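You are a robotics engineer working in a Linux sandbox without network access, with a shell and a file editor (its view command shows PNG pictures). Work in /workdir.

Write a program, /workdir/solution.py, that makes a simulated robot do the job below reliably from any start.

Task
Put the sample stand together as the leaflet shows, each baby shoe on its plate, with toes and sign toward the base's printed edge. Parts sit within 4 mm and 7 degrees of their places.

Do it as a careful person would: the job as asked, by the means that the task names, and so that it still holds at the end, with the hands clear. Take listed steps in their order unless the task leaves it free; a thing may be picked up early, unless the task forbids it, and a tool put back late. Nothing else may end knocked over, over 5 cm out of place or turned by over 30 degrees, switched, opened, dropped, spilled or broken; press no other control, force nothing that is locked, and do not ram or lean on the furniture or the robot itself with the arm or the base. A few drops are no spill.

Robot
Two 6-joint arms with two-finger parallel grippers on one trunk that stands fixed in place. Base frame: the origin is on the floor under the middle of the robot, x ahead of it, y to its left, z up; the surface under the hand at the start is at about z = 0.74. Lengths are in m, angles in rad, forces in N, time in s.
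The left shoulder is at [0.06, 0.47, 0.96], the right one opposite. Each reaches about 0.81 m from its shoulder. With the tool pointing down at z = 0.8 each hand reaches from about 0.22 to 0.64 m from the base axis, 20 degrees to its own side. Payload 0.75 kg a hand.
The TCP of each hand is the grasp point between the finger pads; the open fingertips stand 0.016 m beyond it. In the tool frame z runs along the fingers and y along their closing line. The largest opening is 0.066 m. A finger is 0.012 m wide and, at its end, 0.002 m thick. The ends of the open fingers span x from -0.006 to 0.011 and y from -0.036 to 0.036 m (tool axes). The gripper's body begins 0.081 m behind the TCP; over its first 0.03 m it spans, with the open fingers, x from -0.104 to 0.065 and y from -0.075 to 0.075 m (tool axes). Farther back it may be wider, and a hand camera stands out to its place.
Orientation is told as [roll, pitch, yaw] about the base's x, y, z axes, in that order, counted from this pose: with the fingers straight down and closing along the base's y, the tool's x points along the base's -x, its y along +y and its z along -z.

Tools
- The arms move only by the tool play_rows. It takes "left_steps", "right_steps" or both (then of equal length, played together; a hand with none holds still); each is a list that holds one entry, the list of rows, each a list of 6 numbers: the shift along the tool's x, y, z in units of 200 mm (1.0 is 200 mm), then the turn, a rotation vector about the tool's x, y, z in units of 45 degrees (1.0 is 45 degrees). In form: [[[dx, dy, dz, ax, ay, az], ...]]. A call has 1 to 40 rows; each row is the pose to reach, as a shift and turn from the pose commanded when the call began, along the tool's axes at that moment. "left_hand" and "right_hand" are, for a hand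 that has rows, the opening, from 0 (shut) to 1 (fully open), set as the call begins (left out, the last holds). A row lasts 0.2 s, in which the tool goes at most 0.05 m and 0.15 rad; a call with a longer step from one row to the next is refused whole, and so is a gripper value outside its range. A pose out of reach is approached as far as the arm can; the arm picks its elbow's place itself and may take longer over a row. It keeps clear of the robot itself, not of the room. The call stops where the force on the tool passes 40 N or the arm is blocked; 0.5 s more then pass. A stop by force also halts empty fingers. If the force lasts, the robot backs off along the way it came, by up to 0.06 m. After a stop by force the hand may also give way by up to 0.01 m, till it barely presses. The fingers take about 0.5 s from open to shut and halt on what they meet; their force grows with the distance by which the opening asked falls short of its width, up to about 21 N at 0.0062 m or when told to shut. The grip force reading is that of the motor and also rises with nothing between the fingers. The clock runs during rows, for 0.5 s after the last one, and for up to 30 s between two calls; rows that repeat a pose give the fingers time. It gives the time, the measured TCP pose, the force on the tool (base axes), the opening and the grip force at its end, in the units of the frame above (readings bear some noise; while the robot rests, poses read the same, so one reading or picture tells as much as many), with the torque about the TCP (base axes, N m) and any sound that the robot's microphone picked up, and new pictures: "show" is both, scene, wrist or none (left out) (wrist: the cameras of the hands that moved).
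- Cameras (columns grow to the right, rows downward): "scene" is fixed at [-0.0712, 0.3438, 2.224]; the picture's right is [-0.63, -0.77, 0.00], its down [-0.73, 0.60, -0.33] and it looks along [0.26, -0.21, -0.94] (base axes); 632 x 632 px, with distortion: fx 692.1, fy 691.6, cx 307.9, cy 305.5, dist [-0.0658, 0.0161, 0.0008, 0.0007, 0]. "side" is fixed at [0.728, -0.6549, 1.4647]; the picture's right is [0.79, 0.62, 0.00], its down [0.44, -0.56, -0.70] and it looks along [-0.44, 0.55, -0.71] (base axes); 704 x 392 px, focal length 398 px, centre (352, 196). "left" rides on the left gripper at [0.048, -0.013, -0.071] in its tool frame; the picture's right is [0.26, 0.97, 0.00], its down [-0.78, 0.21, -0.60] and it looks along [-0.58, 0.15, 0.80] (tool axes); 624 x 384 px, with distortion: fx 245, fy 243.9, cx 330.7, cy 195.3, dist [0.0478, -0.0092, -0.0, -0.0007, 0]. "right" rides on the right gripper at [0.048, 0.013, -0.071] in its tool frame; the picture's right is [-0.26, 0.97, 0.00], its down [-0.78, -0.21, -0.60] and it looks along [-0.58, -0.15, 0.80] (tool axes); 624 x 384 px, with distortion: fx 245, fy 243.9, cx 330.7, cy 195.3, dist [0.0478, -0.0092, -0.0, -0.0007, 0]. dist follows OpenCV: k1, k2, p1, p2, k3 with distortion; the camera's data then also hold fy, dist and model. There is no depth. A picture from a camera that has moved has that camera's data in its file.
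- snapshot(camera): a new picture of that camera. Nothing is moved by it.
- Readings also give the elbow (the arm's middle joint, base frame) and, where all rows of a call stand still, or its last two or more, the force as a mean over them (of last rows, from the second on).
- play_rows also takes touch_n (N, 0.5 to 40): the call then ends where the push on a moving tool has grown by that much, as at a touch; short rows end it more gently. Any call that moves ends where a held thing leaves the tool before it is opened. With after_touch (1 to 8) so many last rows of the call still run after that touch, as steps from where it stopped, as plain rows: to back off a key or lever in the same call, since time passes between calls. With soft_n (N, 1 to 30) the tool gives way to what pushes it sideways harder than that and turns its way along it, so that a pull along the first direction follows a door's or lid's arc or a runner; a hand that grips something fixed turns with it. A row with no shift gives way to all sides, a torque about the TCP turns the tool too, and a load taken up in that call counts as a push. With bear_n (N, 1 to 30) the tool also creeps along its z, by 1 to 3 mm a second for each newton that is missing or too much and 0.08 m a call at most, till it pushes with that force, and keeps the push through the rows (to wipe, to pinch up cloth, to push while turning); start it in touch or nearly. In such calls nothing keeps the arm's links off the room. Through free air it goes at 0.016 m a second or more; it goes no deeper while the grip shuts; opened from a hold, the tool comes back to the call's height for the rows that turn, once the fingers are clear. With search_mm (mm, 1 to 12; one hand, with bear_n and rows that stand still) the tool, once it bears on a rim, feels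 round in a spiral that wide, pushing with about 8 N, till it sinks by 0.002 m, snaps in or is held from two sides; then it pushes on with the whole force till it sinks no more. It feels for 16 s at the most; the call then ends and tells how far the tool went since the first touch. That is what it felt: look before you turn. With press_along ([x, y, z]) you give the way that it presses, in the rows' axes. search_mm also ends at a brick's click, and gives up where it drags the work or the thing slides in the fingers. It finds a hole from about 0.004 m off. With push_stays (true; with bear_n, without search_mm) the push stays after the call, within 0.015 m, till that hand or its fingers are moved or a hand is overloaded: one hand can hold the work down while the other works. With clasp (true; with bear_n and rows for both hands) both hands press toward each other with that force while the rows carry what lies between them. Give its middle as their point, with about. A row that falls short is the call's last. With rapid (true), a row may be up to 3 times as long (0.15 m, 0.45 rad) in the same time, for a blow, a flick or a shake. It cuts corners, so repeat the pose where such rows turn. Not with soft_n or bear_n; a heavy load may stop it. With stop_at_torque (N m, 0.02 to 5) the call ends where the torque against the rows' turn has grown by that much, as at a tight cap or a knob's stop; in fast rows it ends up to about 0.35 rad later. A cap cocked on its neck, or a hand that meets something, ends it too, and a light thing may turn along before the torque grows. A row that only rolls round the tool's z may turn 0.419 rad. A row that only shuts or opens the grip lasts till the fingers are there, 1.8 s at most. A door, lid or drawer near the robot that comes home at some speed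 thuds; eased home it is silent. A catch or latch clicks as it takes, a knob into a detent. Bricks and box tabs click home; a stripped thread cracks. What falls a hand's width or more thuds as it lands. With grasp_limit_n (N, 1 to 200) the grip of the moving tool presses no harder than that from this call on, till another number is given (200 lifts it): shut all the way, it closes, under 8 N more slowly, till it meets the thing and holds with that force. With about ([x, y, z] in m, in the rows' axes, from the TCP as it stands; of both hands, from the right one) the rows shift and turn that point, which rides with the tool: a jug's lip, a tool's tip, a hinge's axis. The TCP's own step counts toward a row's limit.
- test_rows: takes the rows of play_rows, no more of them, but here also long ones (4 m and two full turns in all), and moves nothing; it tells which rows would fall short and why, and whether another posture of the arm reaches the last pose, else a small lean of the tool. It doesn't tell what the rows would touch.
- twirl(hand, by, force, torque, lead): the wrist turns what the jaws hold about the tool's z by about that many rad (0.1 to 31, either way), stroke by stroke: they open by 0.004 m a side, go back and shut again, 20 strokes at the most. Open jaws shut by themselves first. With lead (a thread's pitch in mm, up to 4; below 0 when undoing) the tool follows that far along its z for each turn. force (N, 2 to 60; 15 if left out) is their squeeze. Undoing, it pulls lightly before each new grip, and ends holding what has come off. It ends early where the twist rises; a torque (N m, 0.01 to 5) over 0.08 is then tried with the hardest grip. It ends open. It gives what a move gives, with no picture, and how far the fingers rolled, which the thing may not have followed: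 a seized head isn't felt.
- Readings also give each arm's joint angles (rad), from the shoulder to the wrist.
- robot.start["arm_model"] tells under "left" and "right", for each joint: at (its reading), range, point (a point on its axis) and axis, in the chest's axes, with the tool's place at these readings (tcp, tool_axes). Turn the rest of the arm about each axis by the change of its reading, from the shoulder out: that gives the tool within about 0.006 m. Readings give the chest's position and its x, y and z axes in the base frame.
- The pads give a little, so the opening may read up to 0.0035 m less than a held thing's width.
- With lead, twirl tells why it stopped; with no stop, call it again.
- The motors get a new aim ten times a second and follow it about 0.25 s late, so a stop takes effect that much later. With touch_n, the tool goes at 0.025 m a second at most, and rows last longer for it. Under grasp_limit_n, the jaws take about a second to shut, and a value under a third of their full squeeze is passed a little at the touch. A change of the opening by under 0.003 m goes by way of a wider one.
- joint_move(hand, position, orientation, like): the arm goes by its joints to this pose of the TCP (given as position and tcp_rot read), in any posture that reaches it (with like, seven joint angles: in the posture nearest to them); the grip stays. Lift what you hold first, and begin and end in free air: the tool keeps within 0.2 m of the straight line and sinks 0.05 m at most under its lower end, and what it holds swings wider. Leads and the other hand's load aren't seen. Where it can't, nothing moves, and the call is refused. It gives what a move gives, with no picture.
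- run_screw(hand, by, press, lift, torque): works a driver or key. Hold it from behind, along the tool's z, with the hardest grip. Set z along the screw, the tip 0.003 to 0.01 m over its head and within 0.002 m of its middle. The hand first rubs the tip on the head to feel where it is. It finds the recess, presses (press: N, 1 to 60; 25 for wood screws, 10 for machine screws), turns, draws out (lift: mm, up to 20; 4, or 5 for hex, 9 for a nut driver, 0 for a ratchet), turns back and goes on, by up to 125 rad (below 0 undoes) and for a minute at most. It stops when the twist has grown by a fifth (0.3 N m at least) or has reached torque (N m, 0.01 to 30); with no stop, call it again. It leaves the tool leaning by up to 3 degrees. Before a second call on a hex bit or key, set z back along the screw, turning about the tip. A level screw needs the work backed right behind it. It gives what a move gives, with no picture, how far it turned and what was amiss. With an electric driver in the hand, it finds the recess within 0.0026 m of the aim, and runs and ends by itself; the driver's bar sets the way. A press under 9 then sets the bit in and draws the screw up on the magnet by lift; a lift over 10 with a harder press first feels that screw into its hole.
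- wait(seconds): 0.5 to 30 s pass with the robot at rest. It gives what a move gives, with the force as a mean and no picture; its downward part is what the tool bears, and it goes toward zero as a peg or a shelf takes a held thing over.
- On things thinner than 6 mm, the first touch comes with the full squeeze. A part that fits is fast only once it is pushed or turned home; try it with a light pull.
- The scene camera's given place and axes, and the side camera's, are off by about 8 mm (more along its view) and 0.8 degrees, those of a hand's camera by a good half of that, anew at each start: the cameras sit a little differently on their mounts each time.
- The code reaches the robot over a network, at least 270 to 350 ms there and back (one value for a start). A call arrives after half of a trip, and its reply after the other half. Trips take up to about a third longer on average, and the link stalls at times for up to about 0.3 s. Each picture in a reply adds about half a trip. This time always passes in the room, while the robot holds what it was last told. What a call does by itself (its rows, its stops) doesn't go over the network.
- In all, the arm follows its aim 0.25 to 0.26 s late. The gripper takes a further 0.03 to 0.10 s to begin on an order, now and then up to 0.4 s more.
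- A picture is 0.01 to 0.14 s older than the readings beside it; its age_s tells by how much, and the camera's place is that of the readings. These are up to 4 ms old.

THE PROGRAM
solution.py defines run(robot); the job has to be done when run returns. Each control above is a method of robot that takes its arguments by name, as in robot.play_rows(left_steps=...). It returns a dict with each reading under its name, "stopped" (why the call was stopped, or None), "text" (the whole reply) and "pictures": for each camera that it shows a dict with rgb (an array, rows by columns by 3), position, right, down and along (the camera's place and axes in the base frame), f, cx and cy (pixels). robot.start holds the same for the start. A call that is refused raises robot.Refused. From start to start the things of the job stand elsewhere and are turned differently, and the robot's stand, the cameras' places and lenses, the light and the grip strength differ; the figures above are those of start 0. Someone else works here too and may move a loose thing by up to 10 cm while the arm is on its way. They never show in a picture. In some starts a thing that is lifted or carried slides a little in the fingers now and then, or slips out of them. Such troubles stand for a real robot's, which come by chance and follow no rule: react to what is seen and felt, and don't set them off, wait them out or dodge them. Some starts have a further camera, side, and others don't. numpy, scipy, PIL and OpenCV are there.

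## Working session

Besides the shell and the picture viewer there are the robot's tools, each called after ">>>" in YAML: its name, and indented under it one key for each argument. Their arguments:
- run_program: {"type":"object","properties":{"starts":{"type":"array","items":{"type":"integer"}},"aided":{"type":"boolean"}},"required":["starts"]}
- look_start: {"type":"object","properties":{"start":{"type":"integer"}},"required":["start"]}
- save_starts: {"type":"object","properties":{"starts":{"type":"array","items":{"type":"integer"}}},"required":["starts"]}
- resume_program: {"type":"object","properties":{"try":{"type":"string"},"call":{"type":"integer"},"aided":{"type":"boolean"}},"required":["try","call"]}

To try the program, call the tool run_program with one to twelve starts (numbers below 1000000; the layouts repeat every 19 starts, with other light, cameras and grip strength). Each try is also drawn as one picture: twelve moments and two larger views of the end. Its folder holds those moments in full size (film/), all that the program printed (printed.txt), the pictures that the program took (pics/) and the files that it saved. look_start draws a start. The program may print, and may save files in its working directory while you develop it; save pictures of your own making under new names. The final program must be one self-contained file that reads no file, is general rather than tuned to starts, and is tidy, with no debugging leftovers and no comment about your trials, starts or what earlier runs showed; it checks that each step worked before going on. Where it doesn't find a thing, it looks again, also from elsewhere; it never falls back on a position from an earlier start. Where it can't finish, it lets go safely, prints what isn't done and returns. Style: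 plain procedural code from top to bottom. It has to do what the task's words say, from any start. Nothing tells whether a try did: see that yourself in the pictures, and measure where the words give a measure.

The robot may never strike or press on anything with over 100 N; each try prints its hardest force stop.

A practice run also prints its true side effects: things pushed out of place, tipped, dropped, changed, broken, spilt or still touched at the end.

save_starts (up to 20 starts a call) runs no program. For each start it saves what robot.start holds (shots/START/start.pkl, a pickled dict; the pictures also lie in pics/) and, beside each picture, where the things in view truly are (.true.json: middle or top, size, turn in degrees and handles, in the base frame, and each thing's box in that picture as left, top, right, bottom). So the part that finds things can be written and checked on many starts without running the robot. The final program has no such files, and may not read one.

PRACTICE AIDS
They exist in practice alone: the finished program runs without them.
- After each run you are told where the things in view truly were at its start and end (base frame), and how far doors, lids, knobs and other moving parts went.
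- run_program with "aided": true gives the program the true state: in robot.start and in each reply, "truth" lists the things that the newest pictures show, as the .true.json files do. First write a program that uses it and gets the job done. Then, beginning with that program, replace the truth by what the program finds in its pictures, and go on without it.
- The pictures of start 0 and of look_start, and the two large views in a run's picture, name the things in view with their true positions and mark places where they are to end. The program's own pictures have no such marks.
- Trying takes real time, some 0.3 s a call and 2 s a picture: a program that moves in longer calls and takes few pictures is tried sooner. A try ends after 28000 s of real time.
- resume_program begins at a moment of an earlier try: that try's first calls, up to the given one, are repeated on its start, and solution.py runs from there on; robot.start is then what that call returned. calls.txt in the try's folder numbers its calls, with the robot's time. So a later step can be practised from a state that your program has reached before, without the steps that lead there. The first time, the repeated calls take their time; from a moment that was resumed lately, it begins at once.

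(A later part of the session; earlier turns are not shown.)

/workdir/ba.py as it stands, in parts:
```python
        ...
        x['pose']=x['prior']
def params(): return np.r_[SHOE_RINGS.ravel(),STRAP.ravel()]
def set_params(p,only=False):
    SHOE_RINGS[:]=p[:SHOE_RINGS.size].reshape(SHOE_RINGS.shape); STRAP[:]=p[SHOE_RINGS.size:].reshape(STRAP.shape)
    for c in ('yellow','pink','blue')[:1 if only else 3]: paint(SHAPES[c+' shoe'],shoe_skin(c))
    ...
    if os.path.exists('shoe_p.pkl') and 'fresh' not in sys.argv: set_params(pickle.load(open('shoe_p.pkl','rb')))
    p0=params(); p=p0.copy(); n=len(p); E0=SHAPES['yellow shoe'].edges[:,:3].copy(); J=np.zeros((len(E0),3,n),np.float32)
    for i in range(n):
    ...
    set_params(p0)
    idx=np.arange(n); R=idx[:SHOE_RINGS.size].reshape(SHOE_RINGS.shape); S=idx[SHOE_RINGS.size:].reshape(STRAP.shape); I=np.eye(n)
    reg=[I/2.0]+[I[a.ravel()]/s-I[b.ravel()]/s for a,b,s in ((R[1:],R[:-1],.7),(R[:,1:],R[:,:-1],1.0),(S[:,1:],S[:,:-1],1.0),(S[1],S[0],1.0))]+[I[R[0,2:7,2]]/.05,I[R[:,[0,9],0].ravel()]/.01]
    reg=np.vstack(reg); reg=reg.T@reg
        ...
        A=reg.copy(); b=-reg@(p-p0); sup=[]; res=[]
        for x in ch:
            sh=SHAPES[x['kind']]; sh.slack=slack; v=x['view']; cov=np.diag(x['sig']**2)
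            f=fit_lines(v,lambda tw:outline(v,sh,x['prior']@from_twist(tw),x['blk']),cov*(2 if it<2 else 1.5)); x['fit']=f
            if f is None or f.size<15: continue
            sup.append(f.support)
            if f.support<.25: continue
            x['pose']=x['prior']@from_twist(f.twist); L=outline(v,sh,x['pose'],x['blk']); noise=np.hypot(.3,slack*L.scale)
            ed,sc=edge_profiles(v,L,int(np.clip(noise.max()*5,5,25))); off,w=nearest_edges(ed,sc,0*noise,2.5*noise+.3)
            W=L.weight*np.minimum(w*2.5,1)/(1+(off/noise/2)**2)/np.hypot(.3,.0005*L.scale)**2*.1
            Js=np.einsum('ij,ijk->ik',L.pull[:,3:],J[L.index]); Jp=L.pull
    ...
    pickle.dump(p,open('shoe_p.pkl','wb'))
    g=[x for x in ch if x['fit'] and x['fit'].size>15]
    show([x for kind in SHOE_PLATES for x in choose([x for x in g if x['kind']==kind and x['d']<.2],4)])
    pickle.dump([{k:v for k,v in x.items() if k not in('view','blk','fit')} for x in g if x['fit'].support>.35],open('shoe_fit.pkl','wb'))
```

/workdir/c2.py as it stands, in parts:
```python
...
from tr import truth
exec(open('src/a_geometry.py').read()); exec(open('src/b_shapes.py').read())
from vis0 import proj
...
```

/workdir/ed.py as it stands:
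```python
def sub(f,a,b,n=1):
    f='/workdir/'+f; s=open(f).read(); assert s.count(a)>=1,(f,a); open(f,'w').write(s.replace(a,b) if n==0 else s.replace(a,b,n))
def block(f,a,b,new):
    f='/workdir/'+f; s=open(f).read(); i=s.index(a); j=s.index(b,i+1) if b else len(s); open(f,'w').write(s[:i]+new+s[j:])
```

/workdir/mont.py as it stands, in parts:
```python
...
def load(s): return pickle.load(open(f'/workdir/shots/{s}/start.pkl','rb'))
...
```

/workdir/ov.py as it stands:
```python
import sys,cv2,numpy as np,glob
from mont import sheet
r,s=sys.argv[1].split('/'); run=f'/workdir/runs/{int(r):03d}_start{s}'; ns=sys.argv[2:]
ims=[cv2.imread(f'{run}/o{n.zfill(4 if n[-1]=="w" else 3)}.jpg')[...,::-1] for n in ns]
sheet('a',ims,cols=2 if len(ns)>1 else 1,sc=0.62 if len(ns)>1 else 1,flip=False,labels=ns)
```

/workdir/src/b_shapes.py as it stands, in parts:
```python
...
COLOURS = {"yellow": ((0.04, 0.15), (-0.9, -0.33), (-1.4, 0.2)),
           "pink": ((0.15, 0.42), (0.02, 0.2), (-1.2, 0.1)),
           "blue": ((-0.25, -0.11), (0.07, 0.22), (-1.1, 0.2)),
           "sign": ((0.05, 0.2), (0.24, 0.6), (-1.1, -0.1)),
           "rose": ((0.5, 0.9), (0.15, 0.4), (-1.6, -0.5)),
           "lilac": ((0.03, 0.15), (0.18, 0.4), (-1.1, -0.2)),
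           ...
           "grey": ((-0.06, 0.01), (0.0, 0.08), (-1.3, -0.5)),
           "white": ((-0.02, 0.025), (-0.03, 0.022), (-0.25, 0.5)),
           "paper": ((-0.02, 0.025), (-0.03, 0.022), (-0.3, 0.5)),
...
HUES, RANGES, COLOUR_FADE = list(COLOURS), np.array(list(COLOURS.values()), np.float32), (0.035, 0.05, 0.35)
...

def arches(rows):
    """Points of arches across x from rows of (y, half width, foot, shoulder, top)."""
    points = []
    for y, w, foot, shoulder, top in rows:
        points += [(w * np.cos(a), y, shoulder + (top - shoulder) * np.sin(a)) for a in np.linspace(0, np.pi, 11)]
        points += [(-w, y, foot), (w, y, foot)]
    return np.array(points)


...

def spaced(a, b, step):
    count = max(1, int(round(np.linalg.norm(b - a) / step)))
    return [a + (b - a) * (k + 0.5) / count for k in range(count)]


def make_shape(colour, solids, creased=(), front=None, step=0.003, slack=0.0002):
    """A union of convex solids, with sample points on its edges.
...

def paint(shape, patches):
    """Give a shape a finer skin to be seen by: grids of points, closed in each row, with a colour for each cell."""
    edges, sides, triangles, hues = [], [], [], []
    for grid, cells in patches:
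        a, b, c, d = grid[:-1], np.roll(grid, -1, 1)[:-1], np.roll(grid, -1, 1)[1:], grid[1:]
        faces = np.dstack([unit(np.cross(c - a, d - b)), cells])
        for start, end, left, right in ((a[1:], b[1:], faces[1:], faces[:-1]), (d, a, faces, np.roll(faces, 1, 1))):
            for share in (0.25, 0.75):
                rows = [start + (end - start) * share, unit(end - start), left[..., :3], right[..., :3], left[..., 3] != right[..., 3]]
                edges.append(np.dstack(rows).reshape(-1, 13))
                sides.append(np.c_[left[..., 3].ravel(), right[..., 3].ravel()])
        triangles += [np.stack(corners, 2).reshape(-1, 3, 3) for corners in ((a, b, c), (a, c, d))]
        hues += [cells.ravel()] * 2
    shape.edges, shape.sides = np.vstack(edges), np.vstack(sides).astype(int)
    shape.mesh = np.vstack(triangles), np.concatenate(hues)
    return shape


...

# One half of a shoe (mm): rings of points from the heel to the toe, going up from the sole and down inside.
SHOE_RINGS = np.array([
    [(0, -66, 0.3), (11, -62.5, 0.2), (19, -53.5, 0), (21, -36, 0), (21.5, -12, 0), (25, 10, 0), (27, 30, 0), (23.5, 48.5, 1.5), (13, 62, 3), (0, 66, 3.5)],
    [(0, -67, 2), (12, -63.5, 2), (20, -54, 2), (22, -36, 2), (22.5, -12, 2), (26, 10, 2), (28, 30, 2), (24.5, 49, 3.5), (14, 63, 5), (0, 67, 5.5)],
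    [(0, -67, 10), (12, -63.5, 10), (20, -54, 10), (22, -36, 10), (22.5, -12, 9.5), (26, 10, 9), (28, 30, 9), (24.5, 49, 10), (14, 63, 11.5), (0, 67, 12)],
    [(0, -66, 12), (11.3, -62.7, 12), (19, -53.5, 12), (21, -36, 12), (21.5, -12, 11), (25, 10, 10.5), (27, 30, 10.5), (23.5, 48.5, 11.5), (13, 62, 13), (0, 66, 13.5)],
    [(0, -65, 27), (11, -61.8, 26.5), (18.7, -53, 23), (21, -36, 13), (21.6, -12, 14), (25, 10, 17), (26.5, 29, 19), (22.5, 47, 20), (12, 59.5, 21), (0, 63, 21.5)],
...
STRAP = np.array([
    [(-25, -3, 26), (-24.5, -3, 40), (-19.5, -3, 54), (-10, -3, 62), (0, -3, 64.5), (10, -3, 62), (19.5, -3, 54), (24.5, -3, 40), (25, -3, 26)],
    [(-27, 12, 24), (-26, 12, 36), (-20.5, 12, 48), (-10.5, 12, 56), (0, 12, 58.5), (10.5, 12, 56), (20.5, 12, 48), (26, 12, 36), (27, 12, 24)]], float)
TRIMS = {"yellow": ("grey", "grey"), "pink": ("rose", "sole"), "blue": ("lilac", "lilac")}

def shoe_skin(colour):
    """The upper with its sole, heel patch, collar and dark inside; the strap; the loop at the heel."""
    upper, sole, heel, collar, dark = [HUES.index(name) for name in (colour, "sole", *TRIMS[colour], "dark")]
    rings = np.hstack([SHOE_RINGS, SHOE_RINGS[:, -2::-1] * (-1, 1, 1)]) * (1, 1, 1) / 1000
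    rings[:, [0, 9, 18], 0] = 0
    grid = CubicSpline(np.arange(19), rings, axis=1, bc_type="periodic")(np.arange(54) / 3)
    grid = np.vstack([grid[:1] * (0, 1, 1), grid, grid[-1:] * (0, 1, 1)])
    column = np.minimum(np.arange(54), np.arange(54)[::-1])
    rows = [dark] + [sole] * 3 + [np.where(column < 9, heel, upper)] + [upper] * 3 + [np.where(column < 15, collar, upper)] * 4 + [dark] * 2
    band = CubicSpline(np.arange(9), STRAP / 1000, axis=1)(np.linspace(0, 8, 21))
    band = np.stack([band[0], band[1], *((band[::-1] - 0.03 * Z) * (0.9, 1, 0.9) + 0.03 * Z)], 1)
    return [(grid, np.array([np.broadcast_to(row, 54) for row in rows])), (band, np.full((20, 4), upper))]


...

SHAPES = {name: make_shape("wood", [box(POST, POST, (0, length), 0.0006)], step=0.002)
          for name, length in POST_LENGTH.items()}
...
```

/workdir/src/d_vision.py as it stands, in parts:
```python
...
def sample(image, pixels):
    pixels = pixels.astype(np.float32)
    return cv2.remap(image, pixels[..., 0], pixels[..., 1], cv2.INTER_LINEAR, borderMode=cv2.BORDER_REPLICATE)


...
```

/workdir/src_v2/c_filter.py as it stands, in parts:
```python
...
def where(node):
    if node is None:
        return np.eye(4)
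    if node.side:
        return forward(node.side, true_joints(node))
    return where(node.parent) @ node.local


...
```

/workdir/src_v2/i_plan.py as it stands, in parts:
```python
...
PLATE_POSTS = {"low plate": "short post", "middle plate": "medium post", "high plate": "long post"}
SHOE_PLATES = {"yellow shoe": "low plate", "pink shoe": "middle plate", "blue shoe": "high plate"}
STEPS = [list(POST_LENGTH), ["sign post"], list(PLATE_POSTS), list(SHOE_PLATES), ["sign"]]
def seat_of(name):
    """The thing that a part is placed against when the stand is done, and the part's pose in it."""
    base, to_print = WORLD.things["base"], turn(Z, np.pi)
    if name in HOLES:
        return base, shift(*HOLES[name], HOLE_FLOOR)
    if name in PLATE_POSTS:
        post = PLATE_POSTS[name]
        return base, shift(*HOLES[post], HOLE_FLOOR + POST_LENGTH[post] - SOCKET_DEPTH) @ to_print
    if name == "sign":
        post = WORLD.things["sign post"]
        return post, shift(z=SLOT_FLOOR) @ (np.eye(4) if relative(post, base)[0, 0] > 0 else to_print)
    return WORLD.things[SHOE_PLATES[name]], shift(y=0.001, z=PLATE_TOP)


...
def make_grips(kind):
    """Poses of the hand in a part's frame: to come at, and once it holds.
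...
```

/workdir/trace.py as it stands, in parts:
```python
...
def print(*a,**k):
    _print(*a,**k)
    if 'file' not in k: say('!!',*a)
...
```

View /workdir/v/a.png

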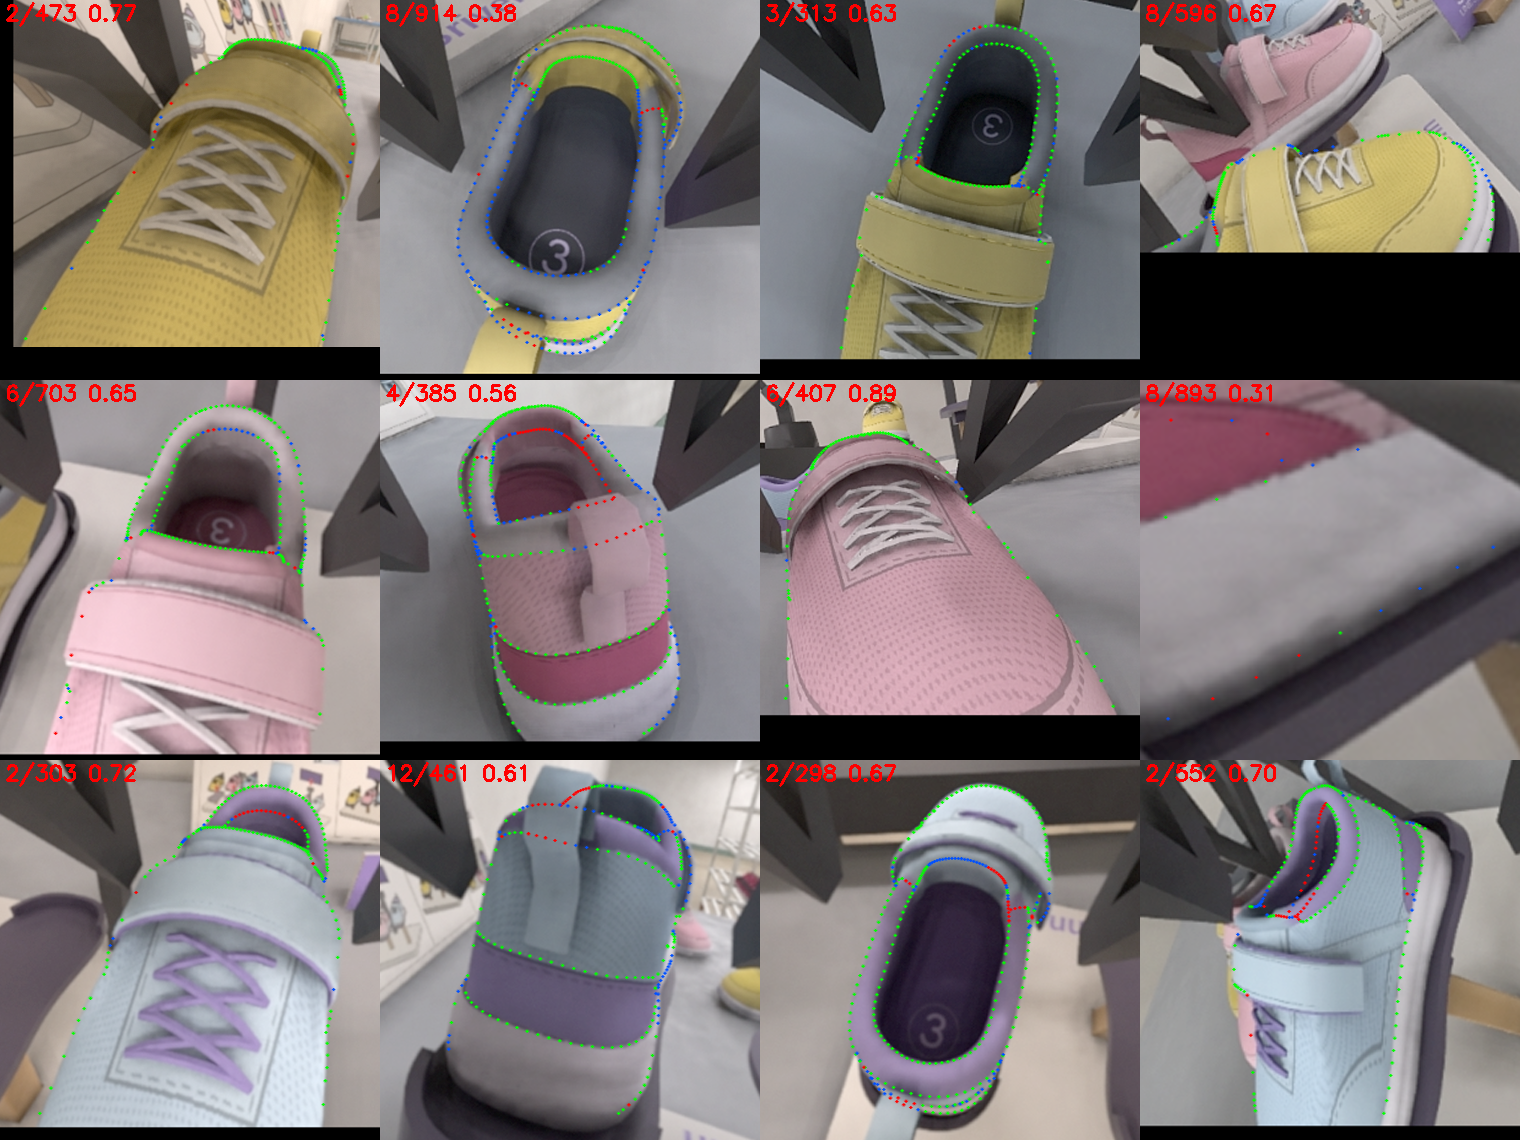

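```bash
cd /workdir; cat > e1.py <<'E'
from ed import *
f='src/b_shapes.py'
sub(f,'''[np.where(column < 15, collar, upper)] * 4 + [dark] * 2''','''[np.where(column < 15, collar, upper)] * 5 + [dark]''')
sub(f,'''    return [(grid, np.array([np.broadcast_to(row, 54) for row in rows])), (band, np.full((20, 4), upper))]''',
'''    loop = np.array([[(x, y, z) for y, z in LOOP] for x in (-4.2, -4.2, 4.2, 4.2)]) / 1000
    loop[[0, 3], :, 1:] = LOOP.mean(0) / 1000
    return [(grid, np.array([np.broadcast_to(row, 54) for row in rows])), (band, np.full((20, 4), upper)),
            (loop, np.full((3, len(LOOP)), upper))]''')
sub(f,'TRIMS =','LOOP = np.array([(-66, 44), (-63, 52), (-66, 63), (-71, 66), (-75.5, 63), (-74, 56), (-67.5, 50)], float)\nTRIMS =')
sub(f,'''    edges, sides, triangles, hues = [], [], [], []''','''    edges, sides, lengths, triangles, hues = [], [], [], [], []''')
sub(f,'''right[..., 3].ravel()])
''','''right[..., 3].ravel()])
                lengths.append(np.linalg.norm(end - start, axis=-1).ravel() / 2)
''')
sub(f,'''    shape.edges, shape.sides = np.vstack(edges), np.vstack(sides).astype(int)''','''    keep = thin(np.concatenate(lengths))
    shape.edges, shape.sides = np.vstack(edges)[keep], np.vstack(sides)[keep].astype(int)''')
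sub(f,'def paint(','''def thin(lengths):
    return np.diff(np.floor(np.cumsum(lengths) / 0.003), prepend=0) > 0


def paint(''')
f='ba.py'
sub(f,"def params(): return np.r_[SHOE_RINGS.ravel(),STRAP.ravel()]","def params(): return np.r_[SHOE_RINGS.ravel(),STRAP.ravel(),LOOP.ravel()]")
sub(f,"STRAP[:]=p[SHOE_RINGS.size:].reshape(STRAP.shape)","STRAP[:]=p[390:444].reshape(STRAP.shape); LOOP[:]=p[444:].reshape(-1,2) if len(p)>444 else LOOP")
sub(f,"S=idx[SHOE_RINGS.size:]","S=idx[390:444]")
sub(f,"I[R[0,2:7,2]]/.05,","")
sub(f,"    p0=params();","    _thin=thin; MASK=[]\n    def thin(l):\n        if not MASK: MASK.append(_thin(l))\n        return MASK[0]\n    set_params(params())\n    p0=params();")
sub(f,"    g=[x for x in ch if","""    col={}
    for x in ch:
        f=x['fit']
        if not f or f.support<.45: continue
        L=f.lines; rgb=sample(x['view'].rgb,(L.pixels-L.normals*2.5)[None])[0].astype(float); lv=np.log((rgb+8)/(x['view'].camera.white+8))
        for h,l,w in zip(L.hues,lv,f.worth):
            if w>.15: col.setdefault(HUES[h],[]).append((l[0]-l[1],l[2]-l[1],l[1]))
    for h,c in col.items(): print(h,len(c),*[np.percentile(np.array(c)[:,k],[10,25,50,75,90])*100 for k in range(3)])
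    g=[x for x in ch if""")
sub(f,"and x['d']<.2]","and .13<x['d']<.24]")
E
python3 e1.py; python3 ba.py 1.0,0.8,0.6,0.5,0.5
```

```text
0 support [55.9 70.7 81.9] res mm 0.52 twist [-0.1 -0.1 -0.  -0.1  0.   0.8] [0.3 0.4 0.4 0.7 0.7 0.6]
1 support [55.5 70.5 82.9] res mm 0.43 twist [-0.1 -0.1 -0.1 -0.   0.1  0.3] [0.3 0.3 0.4 0.7 0.7 0.5]
2 support [54.8 69.3 80.8] res mm 0.38 twist [-0.1 -0.1 -0.1 -0.   0.1  0.3] [0.3 0.4 0.4 0.7 0.7 0.6]
3 support [53.  67.8 79.4] res mm 0.36 twist [-0.1 -0.1 -0.1 -0.1  0.1  0.3] [0.3 0.4 0.5 0.7 0.7 0.6]
4 support [53.4 67.9 79.6] res mm 0.36 twist [-0.1 -0.1 -0.1 -0.1  0.1  0.3] [0.3 0.4 0.5 0.7 0.7 0.6]
sole 8033 [-1.7 -0.6  0.9  4.2  8. ] [ 3.9  5.4  6.5  7.7 10. ] [-72.9 -41.7 -17.1   0.   12.9]
yellow 4012 [ 3.3  6.1  8.   9.6 11. ] [-65.9 -61.7 -48.8 -39.7 -21.8] [-75.7 -49.2 -26.9  -8.8   4.5]
grey 1477 [-8.1 -6.2 -4.8 -3.7  0.1] [-14.2   5.3   7.4   8.8  10.7] [-118.4  -88.2  -67.1  -48.5  -35.7]
dark 11 [2.7 3.  3.5 3.8 4.2] [3.  3.2 3.8 5.7 7.5] [-54.8 -52.5 -44.5 -38.6 -29.1]
pink 4908 [14.4 17.5 21.1 25.7 27.9] [ 6.3  8.3  9.6 11.1 12.2] [-75.  -51.2 -29.4 -13.6  -0.6]
rose 434 [28.7 55.5 66.2 71.3 73.7] [12.2 23.7 29.3 32.  33.9] [-135.4 -116.4 -101.6  -84.3  -51.1]
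blue 5116 [-16.8 -15.8 -14.3 -12.6  -8.5] [10.4 11.4 13.  14.8 19.3] [-70.1 -40.9 -21.6  -7.8   7.4]
lilac 1899 [3.2 6.2 7.3 8.3 9.6] [30.9 34.1 36.  37.4 40. ] [-105.1  -77.9  -59.3  -43.1  -30. ]
```

View /workdir/v/a.png

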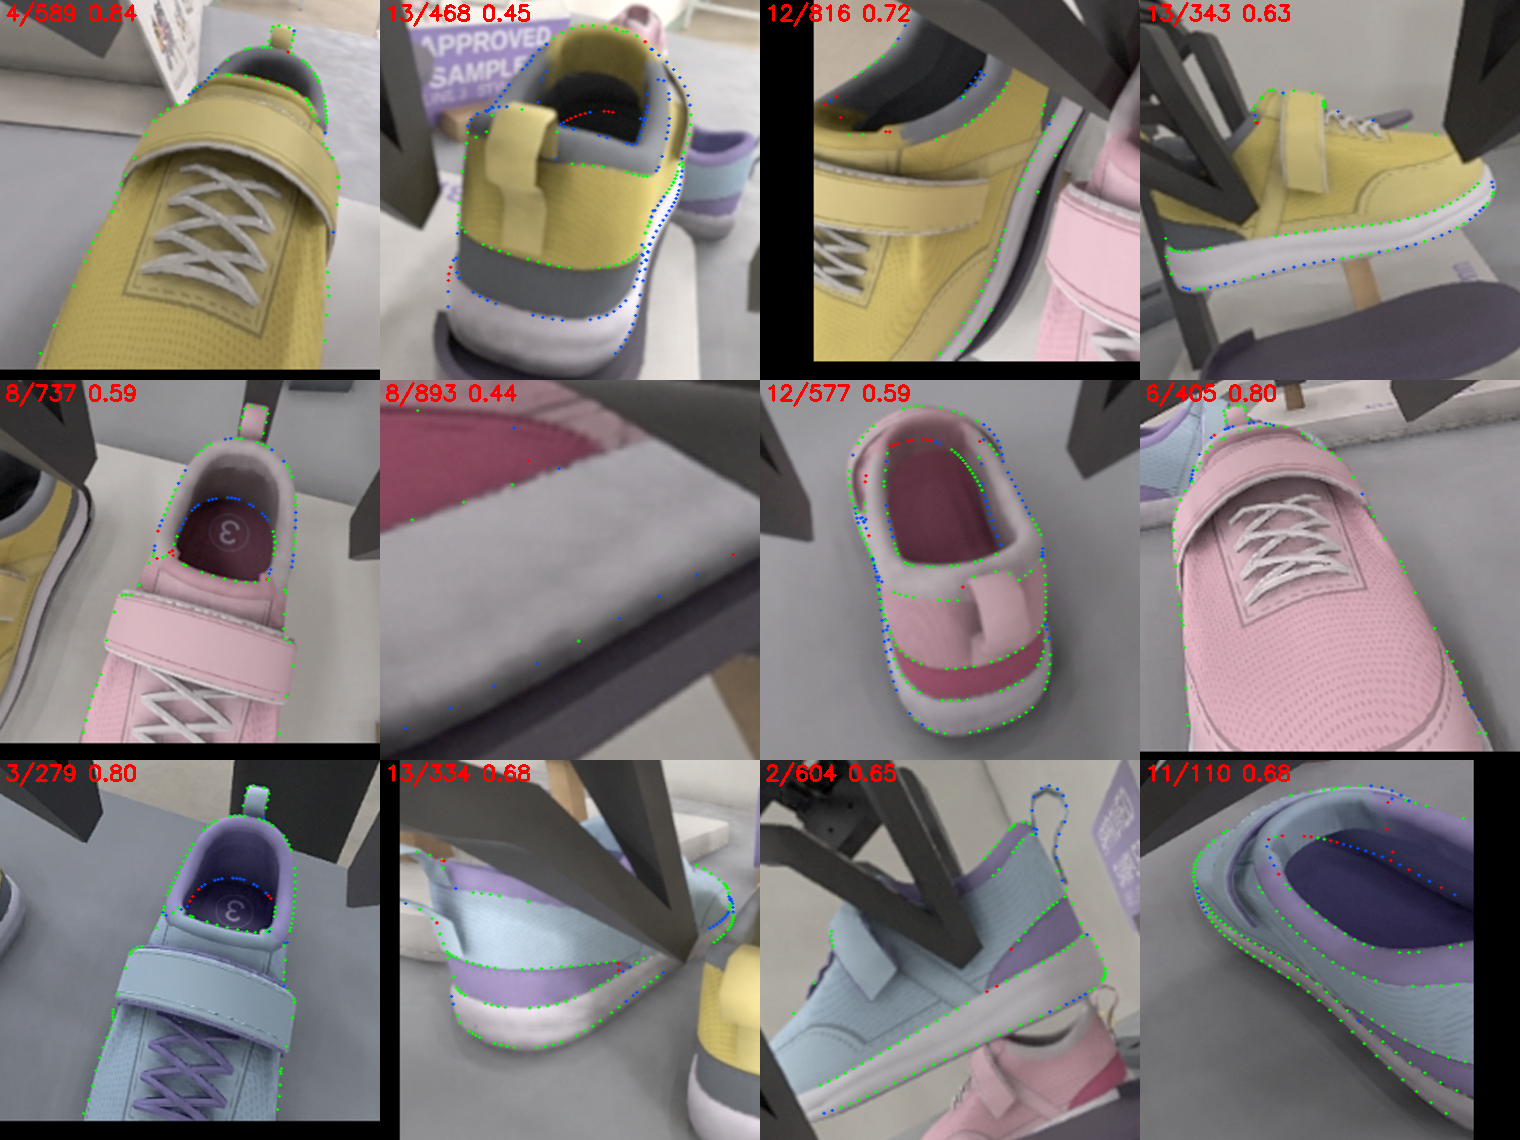

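```bash
cd /workdir; cat > e1.py <<'E'
from ed import *
f='src/b_shapes.py'
block(f,'           "pink": ((','           "blue": ((','           "pink": ((0.15, 0.38), (0.04, 0.18), (-1.2, 0.1)),\n')
block(f,'           "rose": ((','           "white": ((','''           "rose": ((0.5, 0.8), (0.2, 0.36), (-1.4, -0.6)),
           "lilac": ((0.04, 0.1), (0.3, 0.41), (-1.1, -0.25)),
           "sole": ((-0.02, 0.04), (0.04, 0.1), (-0.6, 0.5)),
           "blush": ((0.03, 0.11), (0.02, 0.09), (-0.8, 0.3)),
           "grey": ((-0.07, -0.03), (0.05, 0.11), (-1.2, -0.35)),
''')
sub(f,'("rose", "sole")','("rose", "blush")')
E
python3 e1.py; python3 ba.py 0.6,0.5,0.4,0.4 | cut -c1-150; cat > wr.py <<'E'
exec(open('ba.py').read().split("if __name__")[0])
set_params(pickle.load(open('shoe_p.pkl','rb')))
tri=SHAPES['blue shoe'].mesh[0].reshape(-1,3)*1e3; print(tri.min(0),tri.max(0),(tri.min(0)+tri.max(0))/2); print(SHOE_RINGS[:4,[0,9]].reshape(4,-1), SHOE_RINGS[0,:,2]); print(SHOE_RINGS[2,:,:2].T); print(SHOE_RINGS[4:9,3:5].reshape(5,-1))
E
python3 wr.py
```

```text
0 support [56.7 72.5 82.6] res mm 0.39 twist [-0.1 -0.1 -0.1 -0.1  0.1  0.3] [0.3 0.4 0.5 0.7 0.7 0.6]
1 support [56.  71.8 81.5] res mm 0.37 twist [-0.  -0.1 -0.1 -0.1  0.1  0.2] [0.3 0.4 0.5 0.7 0.8 0.6]
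2 support [53.2 69.3 78.6] res mm 0.35 twist [-0.  -0.1 -0.1 -0.1  0.1  0.1] [0.3 0.4 0.5 0.7 0.8 0.6]
3 support [52.8 69.  78. ] res mm 0.35 twist [-0.  -0.1 -0.1 -0.1  0.1  0.1] [0.3 0.4 0.5 0.7 0.8 0.6]
sole 6379 [-2.3 -0.8  0.1  2.2  5.5] [ 4.3  5.8  6.7  7.9 10. ] [-63.7 -36.9 -13.2   2.5  14.8]
yellow 4210 [ 3.   6.   8.   9.6 11. ] [-65.6 -61.5 -48.4 -39.4 -20.7] [-78.5 -50.8 -27.   -8.2   5.1]
grey 1506 [-8.6 -6.4 -4.9 -3.7 -0.5] [-4.6  5.5  7.5  8.8 10.4] [-111.9  -86.8  -66.2  -46.3  -33.6]
dark 486 [-16.4 -15.1   7.4  19.6  25.2] [-52.5 -42.3  10.5  12.6  14. ] [-79.5 -58.  -37.4 -23.1 -13.8]
pink 4968 [14.4 17.5 21.2 25.8 28. ] [ 6.4  8.3  9.5 11.1 12.1] [-76.  -51.8 -29.5 -14.1  -0.7]
blush 1626 [ 3.   4.   4.9  6.7 15.6] [3.6 4.6 5.4 6.5 9.6] [-142.2  -55.4  -31.   -14.8   -2.8]
rose 447 [28.9 57.  65.6 71.  73.5] [12.3 24.8 29.4 32.  34.1] [-133.9 -117.5 -101.6  -85.3  -51.5]
blue 5222 [-16.8 -15.7 -14.3 -12.4  -7.9] [10.5 11.5 13.  14.9 20.2] [-71.8 -41.7 -21.6  -7.8   7.1]
lilac 1880 [3.6 6.2 7.2 8.3 9.7] [31.  34.1 35.9 37.2 39.1] [-100.8  -76.6  -58.9  -42.6  -30.2]
[-29.4 -75.1   0.9] [29.4 68.6 66.8] [ 0.  -3.3 33.9]
[[  0.  -65.1   2.8   0.   67.    6.6]
 [  0.  -66.1   5.1   0.   68.5   8. ]
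 [  0.  -66.   14.4   0.   68.6  14.3]
 [  0.  -64.4  18.4   0.   67.3  16. ]] [2.8 1.8 0.9 1.  1.1 1.2 1.5 3.2 5.8 6.6]
[[  0.   13.2  21.9  23.7  23.2  26.7  29.   25.8  15.1   0. ]
 [-66.  -63.6 -53.3 -34.7 -11.   10.8  30.8  50.4  64.6  68.6]]
[[ 21.4 -32.2  21.2  22.4 -11.1  17.7]
 [ 22.2 -34.5  29.   22.6 -11.6  28.6]
 [ 21.6 -35.7  37.5  21.9 -14.4  40. ]
 [ 21.5 -36.4  45.1  20.9 -21.7  49.6]
 [ 21.4 -36.3  48.2  20.8 -21.6  52.2]]
```

```bash
cd /workdir; cat > wr.py <<'E'
exec(open('ba.py').read().split("if __name__")[0])
from ed import *
print({k:len(make_grips(k).cost) for k in ['pink shoe']},[len(p) for p in SHAPES['pink shoe'].planes])
set_params(pickle.load(open('shoe_p.pkl','rb')))
SHOE_RINGS[...,1]-=1.25; STRAP[...,1]-=1.25; LOOP[:,0]-=1.25
def rows(a,per):
    a=np.rint(a*10).astype(int); out=[]
    for r in a: out.append('    '+', '.join(str(v) for v in r.ravel())+',')
    return '\n'.join(out)[:-1]
R=np.rint(SHOE_RINGS*10).astype(int)
def line(r): return ', '.join(str(v) for v in r)
txt='''# One half of a shoe, in tenths of a mm. Each row is a ring from the heel to the toe, going up from the
# sole and down inside: first the rings' x, then their y, then their z.
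SHOE_RINGS = np.array([
'''+',\n'.join('    '+', '.join('('+line(r)+')' for r in R[k:k+2,:,c]) for c in range(3) for k in range(0,13,2))+''']).reshape(3, 13, 10).transpose(1, 2, 0) / 10000
# The back and front edges of the strap (x, y, z), and the side of the loop at the heel (y, z).
STRAP = np.array([
'''+',\n'.join('    '+', '.join('('+line(r)+')' for r in np.rint(STRAP[:,:,c]*10).astype(int)) for c in range(3))+''']).reshape(3, 2, 9).transpose(1, 2, 0) / 10000
LOOP = np.array(['''+', '.join('('+line(r)+')' for r in np.rint(LOOP.T*10).astype(int))+''']).T / 10000
TRIMS = {"yellow": ("grey", "grey"), "pink": ("rose", "blush"), "blue": ("lilac", "lilac")}


def shoe_shape(colour):
    """The upper with its sole, heel patch, collar and dark inside; the strap; the loop at the heel."""
    upper, sole, heel, collar, dark = [HUES.index(name) for name in (colour, "sole", *TRIMS[colour], "dark")]
    rings = np.hstack([SHOE_RINGS, SHOE_RINGS[:, -2::-1] * (-1, 1, 1)])
    body = CubicSpline(np.arange(19), rings, axis=1, bc_type="periodic")(np.arange(54) / 3)
    body = np.vstack([body[:1] * (0, 1, 1), body, body[-1:] * (0, 1, 1)])
    column = np.minimum(np.arange(54), np.arange(54)[::-1])
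    cells = [dark] + [sole] * 3 + [np.where(column < 9, heel, upper)] + [upper] * 3 + [np.where(column < 15, collar, upper)] * 5 + [dark]
    strap = CubicSpline(np.arange(9), STRAP, axis=1)(np.linspace(0, 8, 21))
    strap = np.stack([*strap, *((strap[::-1] - 0.03 * Z) * (0.9, 1, 0.9) + 0.03 * Z)], 1)
    loop = np.array([[(x, y, z) for y, z in LOOP] for x in (-0.0042, -0.0042, 0.0042, 0.0042)])
    loop[[0, 3], :, 1:] = LOOP.mean(0)
    points = rings[[0, 2, 4, 5, 6, 8, 9]].reshape(-1, 3)
    solids = [points[(low < points[:, 1]) & (points[:, 1] < high)] for low, high in ((-1, -0.01), (-0.025, 0.014), (0.005, 1))]
    shape = make_shape(colour, solids + [STRAP.reshape(-1, 3), loop.reshape(-1, 3)], step=0.1, slack=0.0004)
    return paint(shape, [(body, np.array([np.broadcast_to(row, 54) for row in cells])), (strap, np.full((20, 4), upper)),
                         (loop, np.full((3, len(LOOP)), upper))])


'''
import shutil; shutil.copy('src/b_shapes.py','b_shapes_ba.py')
f='src/b_shapes.py'
block(f,'# One half of a shoe','SHAPES = {',txt)
block(f,'def arches(','def spaced(','')
block(f,'def thin(','def paint(','')
sub(f,'keep = thin(np.concatenate(lengths))','keep = np.diff(np.floor(np.cumsum(np.concatenate(lengths)) / 0.003), prepend=0) > 0')
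E
python3 wr.py; python3 - <<'E'
exec(open('/workdir/ld.py').read())
g=make_grips('pink shoe'); s=SHAPES['pink shoe']
print(len(g.cost),[len(p) for p in s.planes],s.low*1e3,s.high*1e3,len(s.edges),(g.slant==0).sum())
E
grep -n "SHOE_RINGS = " -A30 src/b_shapes.py | cut -c1-150 | head -34
```

```text
{'pink shoe': 322} [44, 47, 104, 25, 6]
317 [93, 65, 72, 32, 8] [-29.  -76.4   0.9] [29.  67.4 66.8] 2600 114
131:SHOE_RINGS = np.array([
132-    (0, 118, 200, 219, 219, 255, 282, 253, 141, 0), (0, 131, 218, 237, 230, 269, 294, 262, 153, 0),
133-    (0, 132, 219, 237, 232, 267, 290, 258, 151, 0), (0, 122, 206, 224, 218, 251, 272, 243, 142, 0),
134-    (0, 120, 204, 214, 224, 256, 271, 233, 131, 0), (0, 121, 199, 222, 226, 249, 253, 193, 100, 0),
135-    (0, 119, 194, 216, 219, 227, 210, 145, 72, 0), (0, 113, 187, 215, 209, 186, 160, 115, 62, 0),
136-    (0, 110, 186, 214, 208, 177, 153, 113, 62, 0), (0, 95, 162, 181, 175, 149, 138, 106, 59, 0),
137-    (0, 75, 134, 152, 152, 133, 119, 100, 53, 0), (0, 103, 170, 196, 200, 194, 168, 130, 65, 0),
138-    (0, 98, 175, 212, 220, 242, 236, 203, 107, 0),
139-    (-663, -636, -544, -366, -125, 96, 296, 486, 619, 657), (-673, -650, -549, -365, -124, 95, 296, 494, 634, 672),
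140-    (-673, -649, -546, -360, -123, 95, 296, 492, 633, 674), (-657, -635, -533, -348, -121, 95, 295, 486, 622, 660),
141-    (-656, -628, -525, -334, -123, 94, 282, 466, 593, 627), (-656, -628, -528, -358, -129, 71, 230, 370, 457, 482),
142-    (-650, -623, -528, -369, -157, -18, 93, 167, 216, 236), (-638, -609, -521, -377, -229, -139, -84, -63, -50, -45),
143-    (-641, -612, -522, -375, -228, -126, -108, -87, -73, -66), (-612, -590, -515, -376, -241, -142, -148, -122, -103, -98),
144-    (-575, -555, -494, -376, -236, -157, -124, -99, -85, -78), (-617, -594, -517, -376, -181, -50, 17, 68, 101, 112),
145-    (-631, -603, -533, -376, -139, 80, 260, 402, 506, 536),
146-    (28, 18, 9, 10, 11, 12, 15, 32, 58, 66), (51, 44, 36, 28, 33, 38, 32, 43, 71, 80),
147-    (144, 140, 131, 124, 115, 107, 100, 109, 132, 143), (184, 180, 166, 159, 140, 123, 110, 122, 148, 160),
148-    (326, 316, 291, 212, 177, 200, 208, 221, 231, 234), (390, 382, 354, 290, 286, 322, 340, 334, 337, 335),
149-    (470, 461, 423, 375, 400, 453, 466, 461, 462, 461), (537, 540, 491, 451, 496, 561, 585, 611, 627, 630),
150-    (574, 564, 524, 482, 522, 580, 612, 644, 662, 665), (601, 590, 550, 514, 558, 586, 621, 643, 664, 668),
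151-    (574, 564, 526, 483, 529, 562, 591, 614, 632, 636), (493, 480, 437, 392, 420, 469, 499, 526, 544, 542),
152-    (162, 163, 159, 152, 163, 173, 168, 176, 197, 193)]).reshape(3, 13, 10).transpose(1, 2, 0) / 10000
153-# The back and front edges of the strap (x, y, z), and the side of the loop at the heel (y, z).
154-STRAP = np.array([
155-    (-243, -260, -220, -104, 2, 104, 223, 271, 259), (-258, -253, -220, -109, 1, 111, 222, 266, 277),
156-    (-48, -43, -32, -22, -25, -22, -29, -43, -42), (98, 94, 95, 108, 113, 112, 95, 101, 109),
157-    (273, 419, 547, 630, 657, 625, 545, 415, 270), (251, 372, 490, 573, 596, 568, 489, 367, 248)]).reshape(3, 2, 9).transpose(1, 2, 0) / 10000
158-LOOP = np.array([(-663, -636, -662, -727, -764, -756, -692), (430, 520, 641, 661, 616, 556, 504)]).T / 10000
159-TRIMS = {"yellow": ("grey", "grey"), "pink": ("rose", "blush"), "blue": ("lilac", "lilac")}
160-
161-
```

View /workdir/start0/pics/000_side.png

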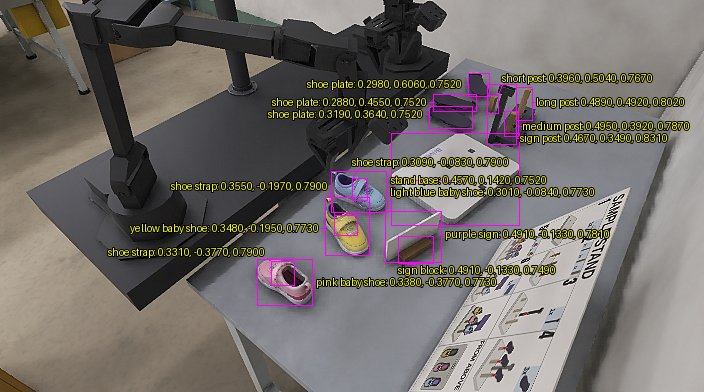

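```bash
cd /workdir; sed -i 's/shift(y=0.001, z=PLATE_TOP)/shift(y=0.0007, z=PLATE_TOP)/' src/i_plan.py; cat > seg.sh <<'E'
#!/bin/bash
# seg.sh RUN START FROM TO
awk -v a=$3 -v b=$4 '{ if (match($0,/#[0-9]+/)) n=substr($0,RSTART+1,RLENGTH-1)+0; if (n>=a && n<=b) print }' /workdir/runs/$(printf %03d $1)_start$2/trace.txt | sed 's/  */ /g; s/\[ /[/g; s/ \]/]/g' | cut -c1-${5:-150}
E
chmod +x seg.sh; ./seg.sh 19 12 94 136; echo; ./seg.sh 19 6 48 78
```

```text
 #94 hold w14.9 | medium T62/2 (0,-0,-0)y1t0 | base T81/0 (-4,2,-0)y-0t0
 #97 hold w14.8 | medium T81/0,T55/2 (-0,-0,0)y1t0 | base T74/1,T81/1 (-4,2,-0)y-0t0
 #99 hold w14.8 | medium T79/0,T52/1 (0,-0,-0)y1t8 | base T74/1,T81/1 (-4,3,-0)y-0t0
 #101 hold w14.8 | medium T83/0,T53/1 (0,1,1)y1t8 | base T79/1,T79/1 (-4,3,-0)y-0t0
 #103 at [-5.8 5.6 -0.1 -1.9 -1.6 19.2] miss [0.4 -0.1 -1.7]
 #104 at [-5.8 5.8 -0.3 -0.5 -1.6 19.3] miss [1.8 2.4 -3.2]
 #105 at [-5.9 5.6 -0.1 0.6 -2. 19.] miss [0.2 2.1 -4.5]
 #108 hold w14.8 | medium T70/0,T56/2 (0,0,1)y2t8 | base T80/0,T79/0 (-4,3,-0)y-0t0
 #110 hold w14.8 | medium T71/0,T59/1 (0,1,0)y2t9 | base T79/0,T81/1 (-4,3,-0)y-0t0
 #114 at [5.5 -5.9 0.1 2.5 1.2 19.5] miss [-0.1 0.7 -2.]
 #115 at [5.7 -6.2 0.3 2.7 0.4 19.4] miss [-4. -1.7 -3.3]
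 #116 at [5.6 -6.4 0.3 3.2 -0.6 19.4] miss [-3.4 -0. -4.8]
 #119 hold w14.8 | medium T82/0,T55/1 (0,0,1)y2t9 | base T78/0,T79/0 (-4,3,-0)y-0t0
 #121 hold w14.8 | medium T84/0,T59/1 (1,0,1)y2t9 | base T78/0,T86/0 (-4,3,-0)y-0t0
 #124 at [5.7 5.4 0.1 -2.3 2.2 19.5] miss [0. 0.4 -2.1]
 #125 at [5.5 5.7 0.7 1.3 -0.5 18.2] miss [0.6 -2. -2.2]
 #126 at [5.8 6.1 0.5 1.3 -0.7 18.1] miss [-0.5 -0.6 -3.5]
 #129 hold w14.9 | medium T82/0,T61/5 (0,0,0)y2t6 | base T78/0,T79/1 (-4,3,-0)y-0t0
 #131 hold w14.9 | medium T84/0,T60/2 (-0,0,0)y2t7 | base T78/0,T80/0 (-4,3,-0)y-0t0
 #134 at [-6. -5.7 0.3 3.3 -3.6 19.5] miss [-0.2 0.1 -2.]
 #135 at [-6.2 -6.1 0.1 -0.2 0.2 19.1] miss [-1.8 2. -3.]
 #136 at [-6.1 -6.2 0.2 0.2 0.3 17.8] miss [-1.4 1.3 -3.2]
!! medium post: the medium post doesn't go in

 #48 at [-5.8 6.1 -0. -2.3 -2.3 19.3] miss [0.4 0.6 -1.8]
 #49 at [-6. 5.9 -0.3 -1.1 -2.3 19.] miss [2.3 3.2 -3.]
 #50 at [-6.2 5.7 -0.2 -0.3 -2.4 19.] miss [0.8 2.5 -4.4]
 #53 hold w15.2 | short T84/0,T66/1 (-0,1,1)y1t9 | base T63/1,T91/0 (1,-4,-0)y-0t0
 #55 hold w15.2 | short T83/0,T68/0 (0,1,0)y0t9 | base T64/1,T89/1 (1,-4,-0)y-0t0
 #59 at [5.8 -5.4 -0.1 2.2 1.8 19.7] miss [-0.3 0.4 -2.2]
 #60 at [5.7 -5.5 0.7 1.9 0.5 19.5] miss [-3.8 -1.9 -3.5]
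 #61 at [5.8 -5.8 0.3 1.7 -0.2 19.2] miss [-2.7 -0.6 -4.7]
 #64 hold w15.2 | short T91/0,T67/1 (0,1,1)y-0t7 | base T63/0,T82/0 (1,-4,-0)y-0t0
 #66 hold w15.2 | short T88/0,T72/1 (-0,1,0)y-0t7 | base T67/0,T81/1 (1,-4,-0)y-0t0
 #68 at [5.5 5.4 -0. -2. 1.9 20.1] miss [-0.3 0.6 -2.6]
 #69 at [6.1 6.2 0.3 -0.2 0.4 16.1] miss [1.9 -2.3 -0.1]
 #70 at [6.2 6.3 0.3 -0.2 0.4 14.4] miss [1.1 -1.5 0.1]
 #71 at [-0. 0.1 0.3 -0.2 -0. 11.3] miss [0.1 0. -0.3]
 #72 at [0.2 0.1 0. -0.1 0.2 4.9] miss [0. -0.1 0.5]
 #73 at [0.1 0. 0.1 0.1 -0.1 2.3] miss [-0.2 0.2 -3.4]
 #74 at [-0. 0.3 0.2 0.1 -0.2 2.2] miss [-0.3 0.2 -4.3]
 #76 hold MOVED[0.1 0.9 0. -1.2 -0.2 -10.1] w15.2 | short -,T76/4 (1,1,-10)y-0t2 | base T63/0,T83/0 (2,-4,-0)y-0t0
```

```bash
cd /workdir; ./seg.sh 19 8 312 410 | grep -v " hold w" | cut -c1-110; echo; ./seg.sh 19 11 725 780 | grep -v " hold w" | cut -c1-110;  python3 ov.py 019/11 162 162w 165 165w
```

```text
#316 set_in left hand high plate 0
 #329 at [-5.6 5.9 -0.3 2.3 2.8 15.5] miss [0.2 0.5 -3.]
 #330 at [-5.4 5.7 -0.2 -4.9 -2.8 14.9] miss [1.7 2.7 -3.9]
 #331 at [-5.1 6.3 -0.2 -6.4 -1.6 13.5] miss [-0.1 3.5 -3.9]
 #334 hold MOVED[-6.7 -0. -0. 0. -1.9 -0.6] w52.5 | high p T83/2,F25/3 (-0,-1,-1)y-1t15 | base T73/1,- (2,-2,-
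 #336 hold MOVED[-1.7 -0. 0.1 0. -0.4 0.6] w52.5 | high p T80/0,T32/5 (0,-0,0)y-1t10 | base T78/0,T91/0 (2,-2,
 #341 at [-5.4 5.8 0.2 1.5 3.4 14.2] miss [-1. 0.8 -1.7]
 #342 at [-5.4 6.1 0. -6.6 -2.5 14.9] miss [0.9 3.8 -3.8]
 #343 at [-4.9 6.1 -0.1 -5.8 -1.9 14.] miss [0.9 3.4 -4.3]
 #346 hold MOVED[-2.6 -0. 0. 0. -0.4 -0.4] w52.5 | high p T83/0,F22/3 (0,-1,-1)y-1t11 | base T74/1,T89/0 (2,-3
 #350 at [-5.5 5.8 -0.1 2.8 3.4 14.1] miss [-0.4 0.2 -1.6]
 #351 at [-5.2 5.7 -0.3 -6.3 -2.3 14.6] miss [1.6 4.2 -3.5]
 #352 at [-5.5 5.9 0. -5.9 -3.3 14.4] miss [1.1 2.7 -4.8]
 #360 at [-5.3 5.6 0.1 3.9 5.3 14.] miss [0.5 1.4 -1.4]
 #361 at [-5.3 5.9 -0.3 -6.8 -2.3 14.7] miss [1.8 4.7 -3.6]
 #362 at [-5.1 5.7 -0.1 -6.7 -2.2 14.4] miss [1. 4.2 -4.7]
!! high plate: the high plate doesn't go in
#363 recover high plate
#364 set_in left hand high plate 0
 #378 at [-5.4 5.7 0.2 2.3 3. 14.6] miss [0.4 0.7 -2.]
 #379 at [-5.2 5.5 0.2 -5.6 -2.1 15.1] miss [1.1 3.5 -4.]
 #380 at [-4.7 5.5 0.4 -5.7 -1.2 13.9] miss [0.4 3.6 -4.1]
 #383 hold MOVED[-5.7 0.1 0.1 -0.1 -1.3 -0.2] w52.2 | high p T88/1,T46/7 (0,-1,-1)y-1t13 | base T81/0,T91/0 (2
 #391 at [-5.3 5.8 -0.3 3.4 4.4 14.2] miss [1. 1.3 -1.5]
 #392 at [-5.2 5.9 -0.3 -5.2 -1.4 14.8] miss [2.4 4.5 -3.7]
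 #393 at [-4.8 6.2 -0.1 -6. -1.2 14.5] miss [0.9 4.1 -4.8]
 #400 at [6.2 5.9 0.2 2.2 -3.1 15.4] miss [-0.8 0.2 -2.7]
 #401 at [5.7 5.5 -0.1 -6.6 4.4 11.] miss [-0.4 -2.5 -0.]
 #402 at [5.7 5.8 -0.1 -5.3 4.7 11.] miss [0.5 -1.7 -1.5]
 #403 at [0.1 -0.3 0.2 0.4 -0.6 1.7] miss [0.2 -0.7 4.3]
 #404 at [0.3 0.6 0.2 -1.8 0.1 1.7] miss [-1.5 0.4 -3.6]
 #409 look w66.0 | high p T79/3,T56/2 (-0,-1,1)y-0t0 | base T76/0,T78/0 (2,-3,-0)y-1t0
 seated [0. 0.5 0.6 -0.4 -0.5 1.2]
#409 pick left hand blue shoe grip (0,-26,32)p50s0.0

 #732 at [11.3 -0.1 0. -0.3 1.7 11.2] miss [0.2 -0.4 -0.7]
 #733 at [11.5 0. -0. 0.3 -7.6 10.2] miss [-1.1 0.4 -1.3]
 #734 at [11.6 -0. 0.1 -0.8 -7.2 8.3] miss [-0.7 -0.8 -0.8]
 #735 at [0.3 -0.2 0.2 0.9 0.9 4.1] miss [-0.4 0.8 0.]
 #736 at [0.1 -0.3 0.2 -0. 0.9 0.3] miss [-0.7 -0.2 -2.]
 #737 at [0.1 -0.3 0.3 -0. 1.2 0.3] miss [-0.9 -0.2 -2.1]
 #750 at [-11.1 0. -0. 0.3 -2.1 12.2] miss [-0. 0.3 -1.8]
 #751 at [-11.1 0.3 0.3 -0.6 10.2 9.1] miss [-0.4 -0.3 -0.4]
 #752 at [-11.3 -0.3 0.1 1.3 8.5 9.2] miss [0.4 1. -1.5]
 #753 at [0.2 0.2 -0.2 -0.1 -0.2 4.7] miss [0.3 0. -0.8]
 #754 at [0.3 -0.4 0.1 -0.7 0.5 0.] miss [-0.2 -1.1 -1.1]
 #755 at [0.2 0. 0. -0.2 0.1 0.1] miss [0.1 -0.2 -2.1]
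 #768 at [11.2 -0. -0. -0. 2.1 9.4] miss [0.7 -0.1 1.1]
 #769 at [11.8 0. 0.1 -0.4 -8.8 8.9] miss [-0.6 -0.2 0.2]
 #770 at [11.9 0. 0.2 -0.3 -8.1 8.5] miss [-0.4 -0.2 -0.9]
 #771 at [0.2 0. 0.3 1. 0.6 4.1] miss [-0.1 1. -0.1]
 #772 at [0.2 -0.2 0.2 0.5 0.7 -0.1] miss [-0.3 0.3 -1.5]
 #773 at [0.3 -0.3 -0.1 0.8 1.1 -0.1] miss [-0.8 0.6 -1.7]
 #778 look w29.8 | sign T82/1,T58/1 (1,1,-1)y-0t0 | sign p T65/2,T55/1 (0,0,-1)y-0t0
 seated [0.2 0.1 -0.2 0.4 0.4 0.1]
#778 check_stand
```

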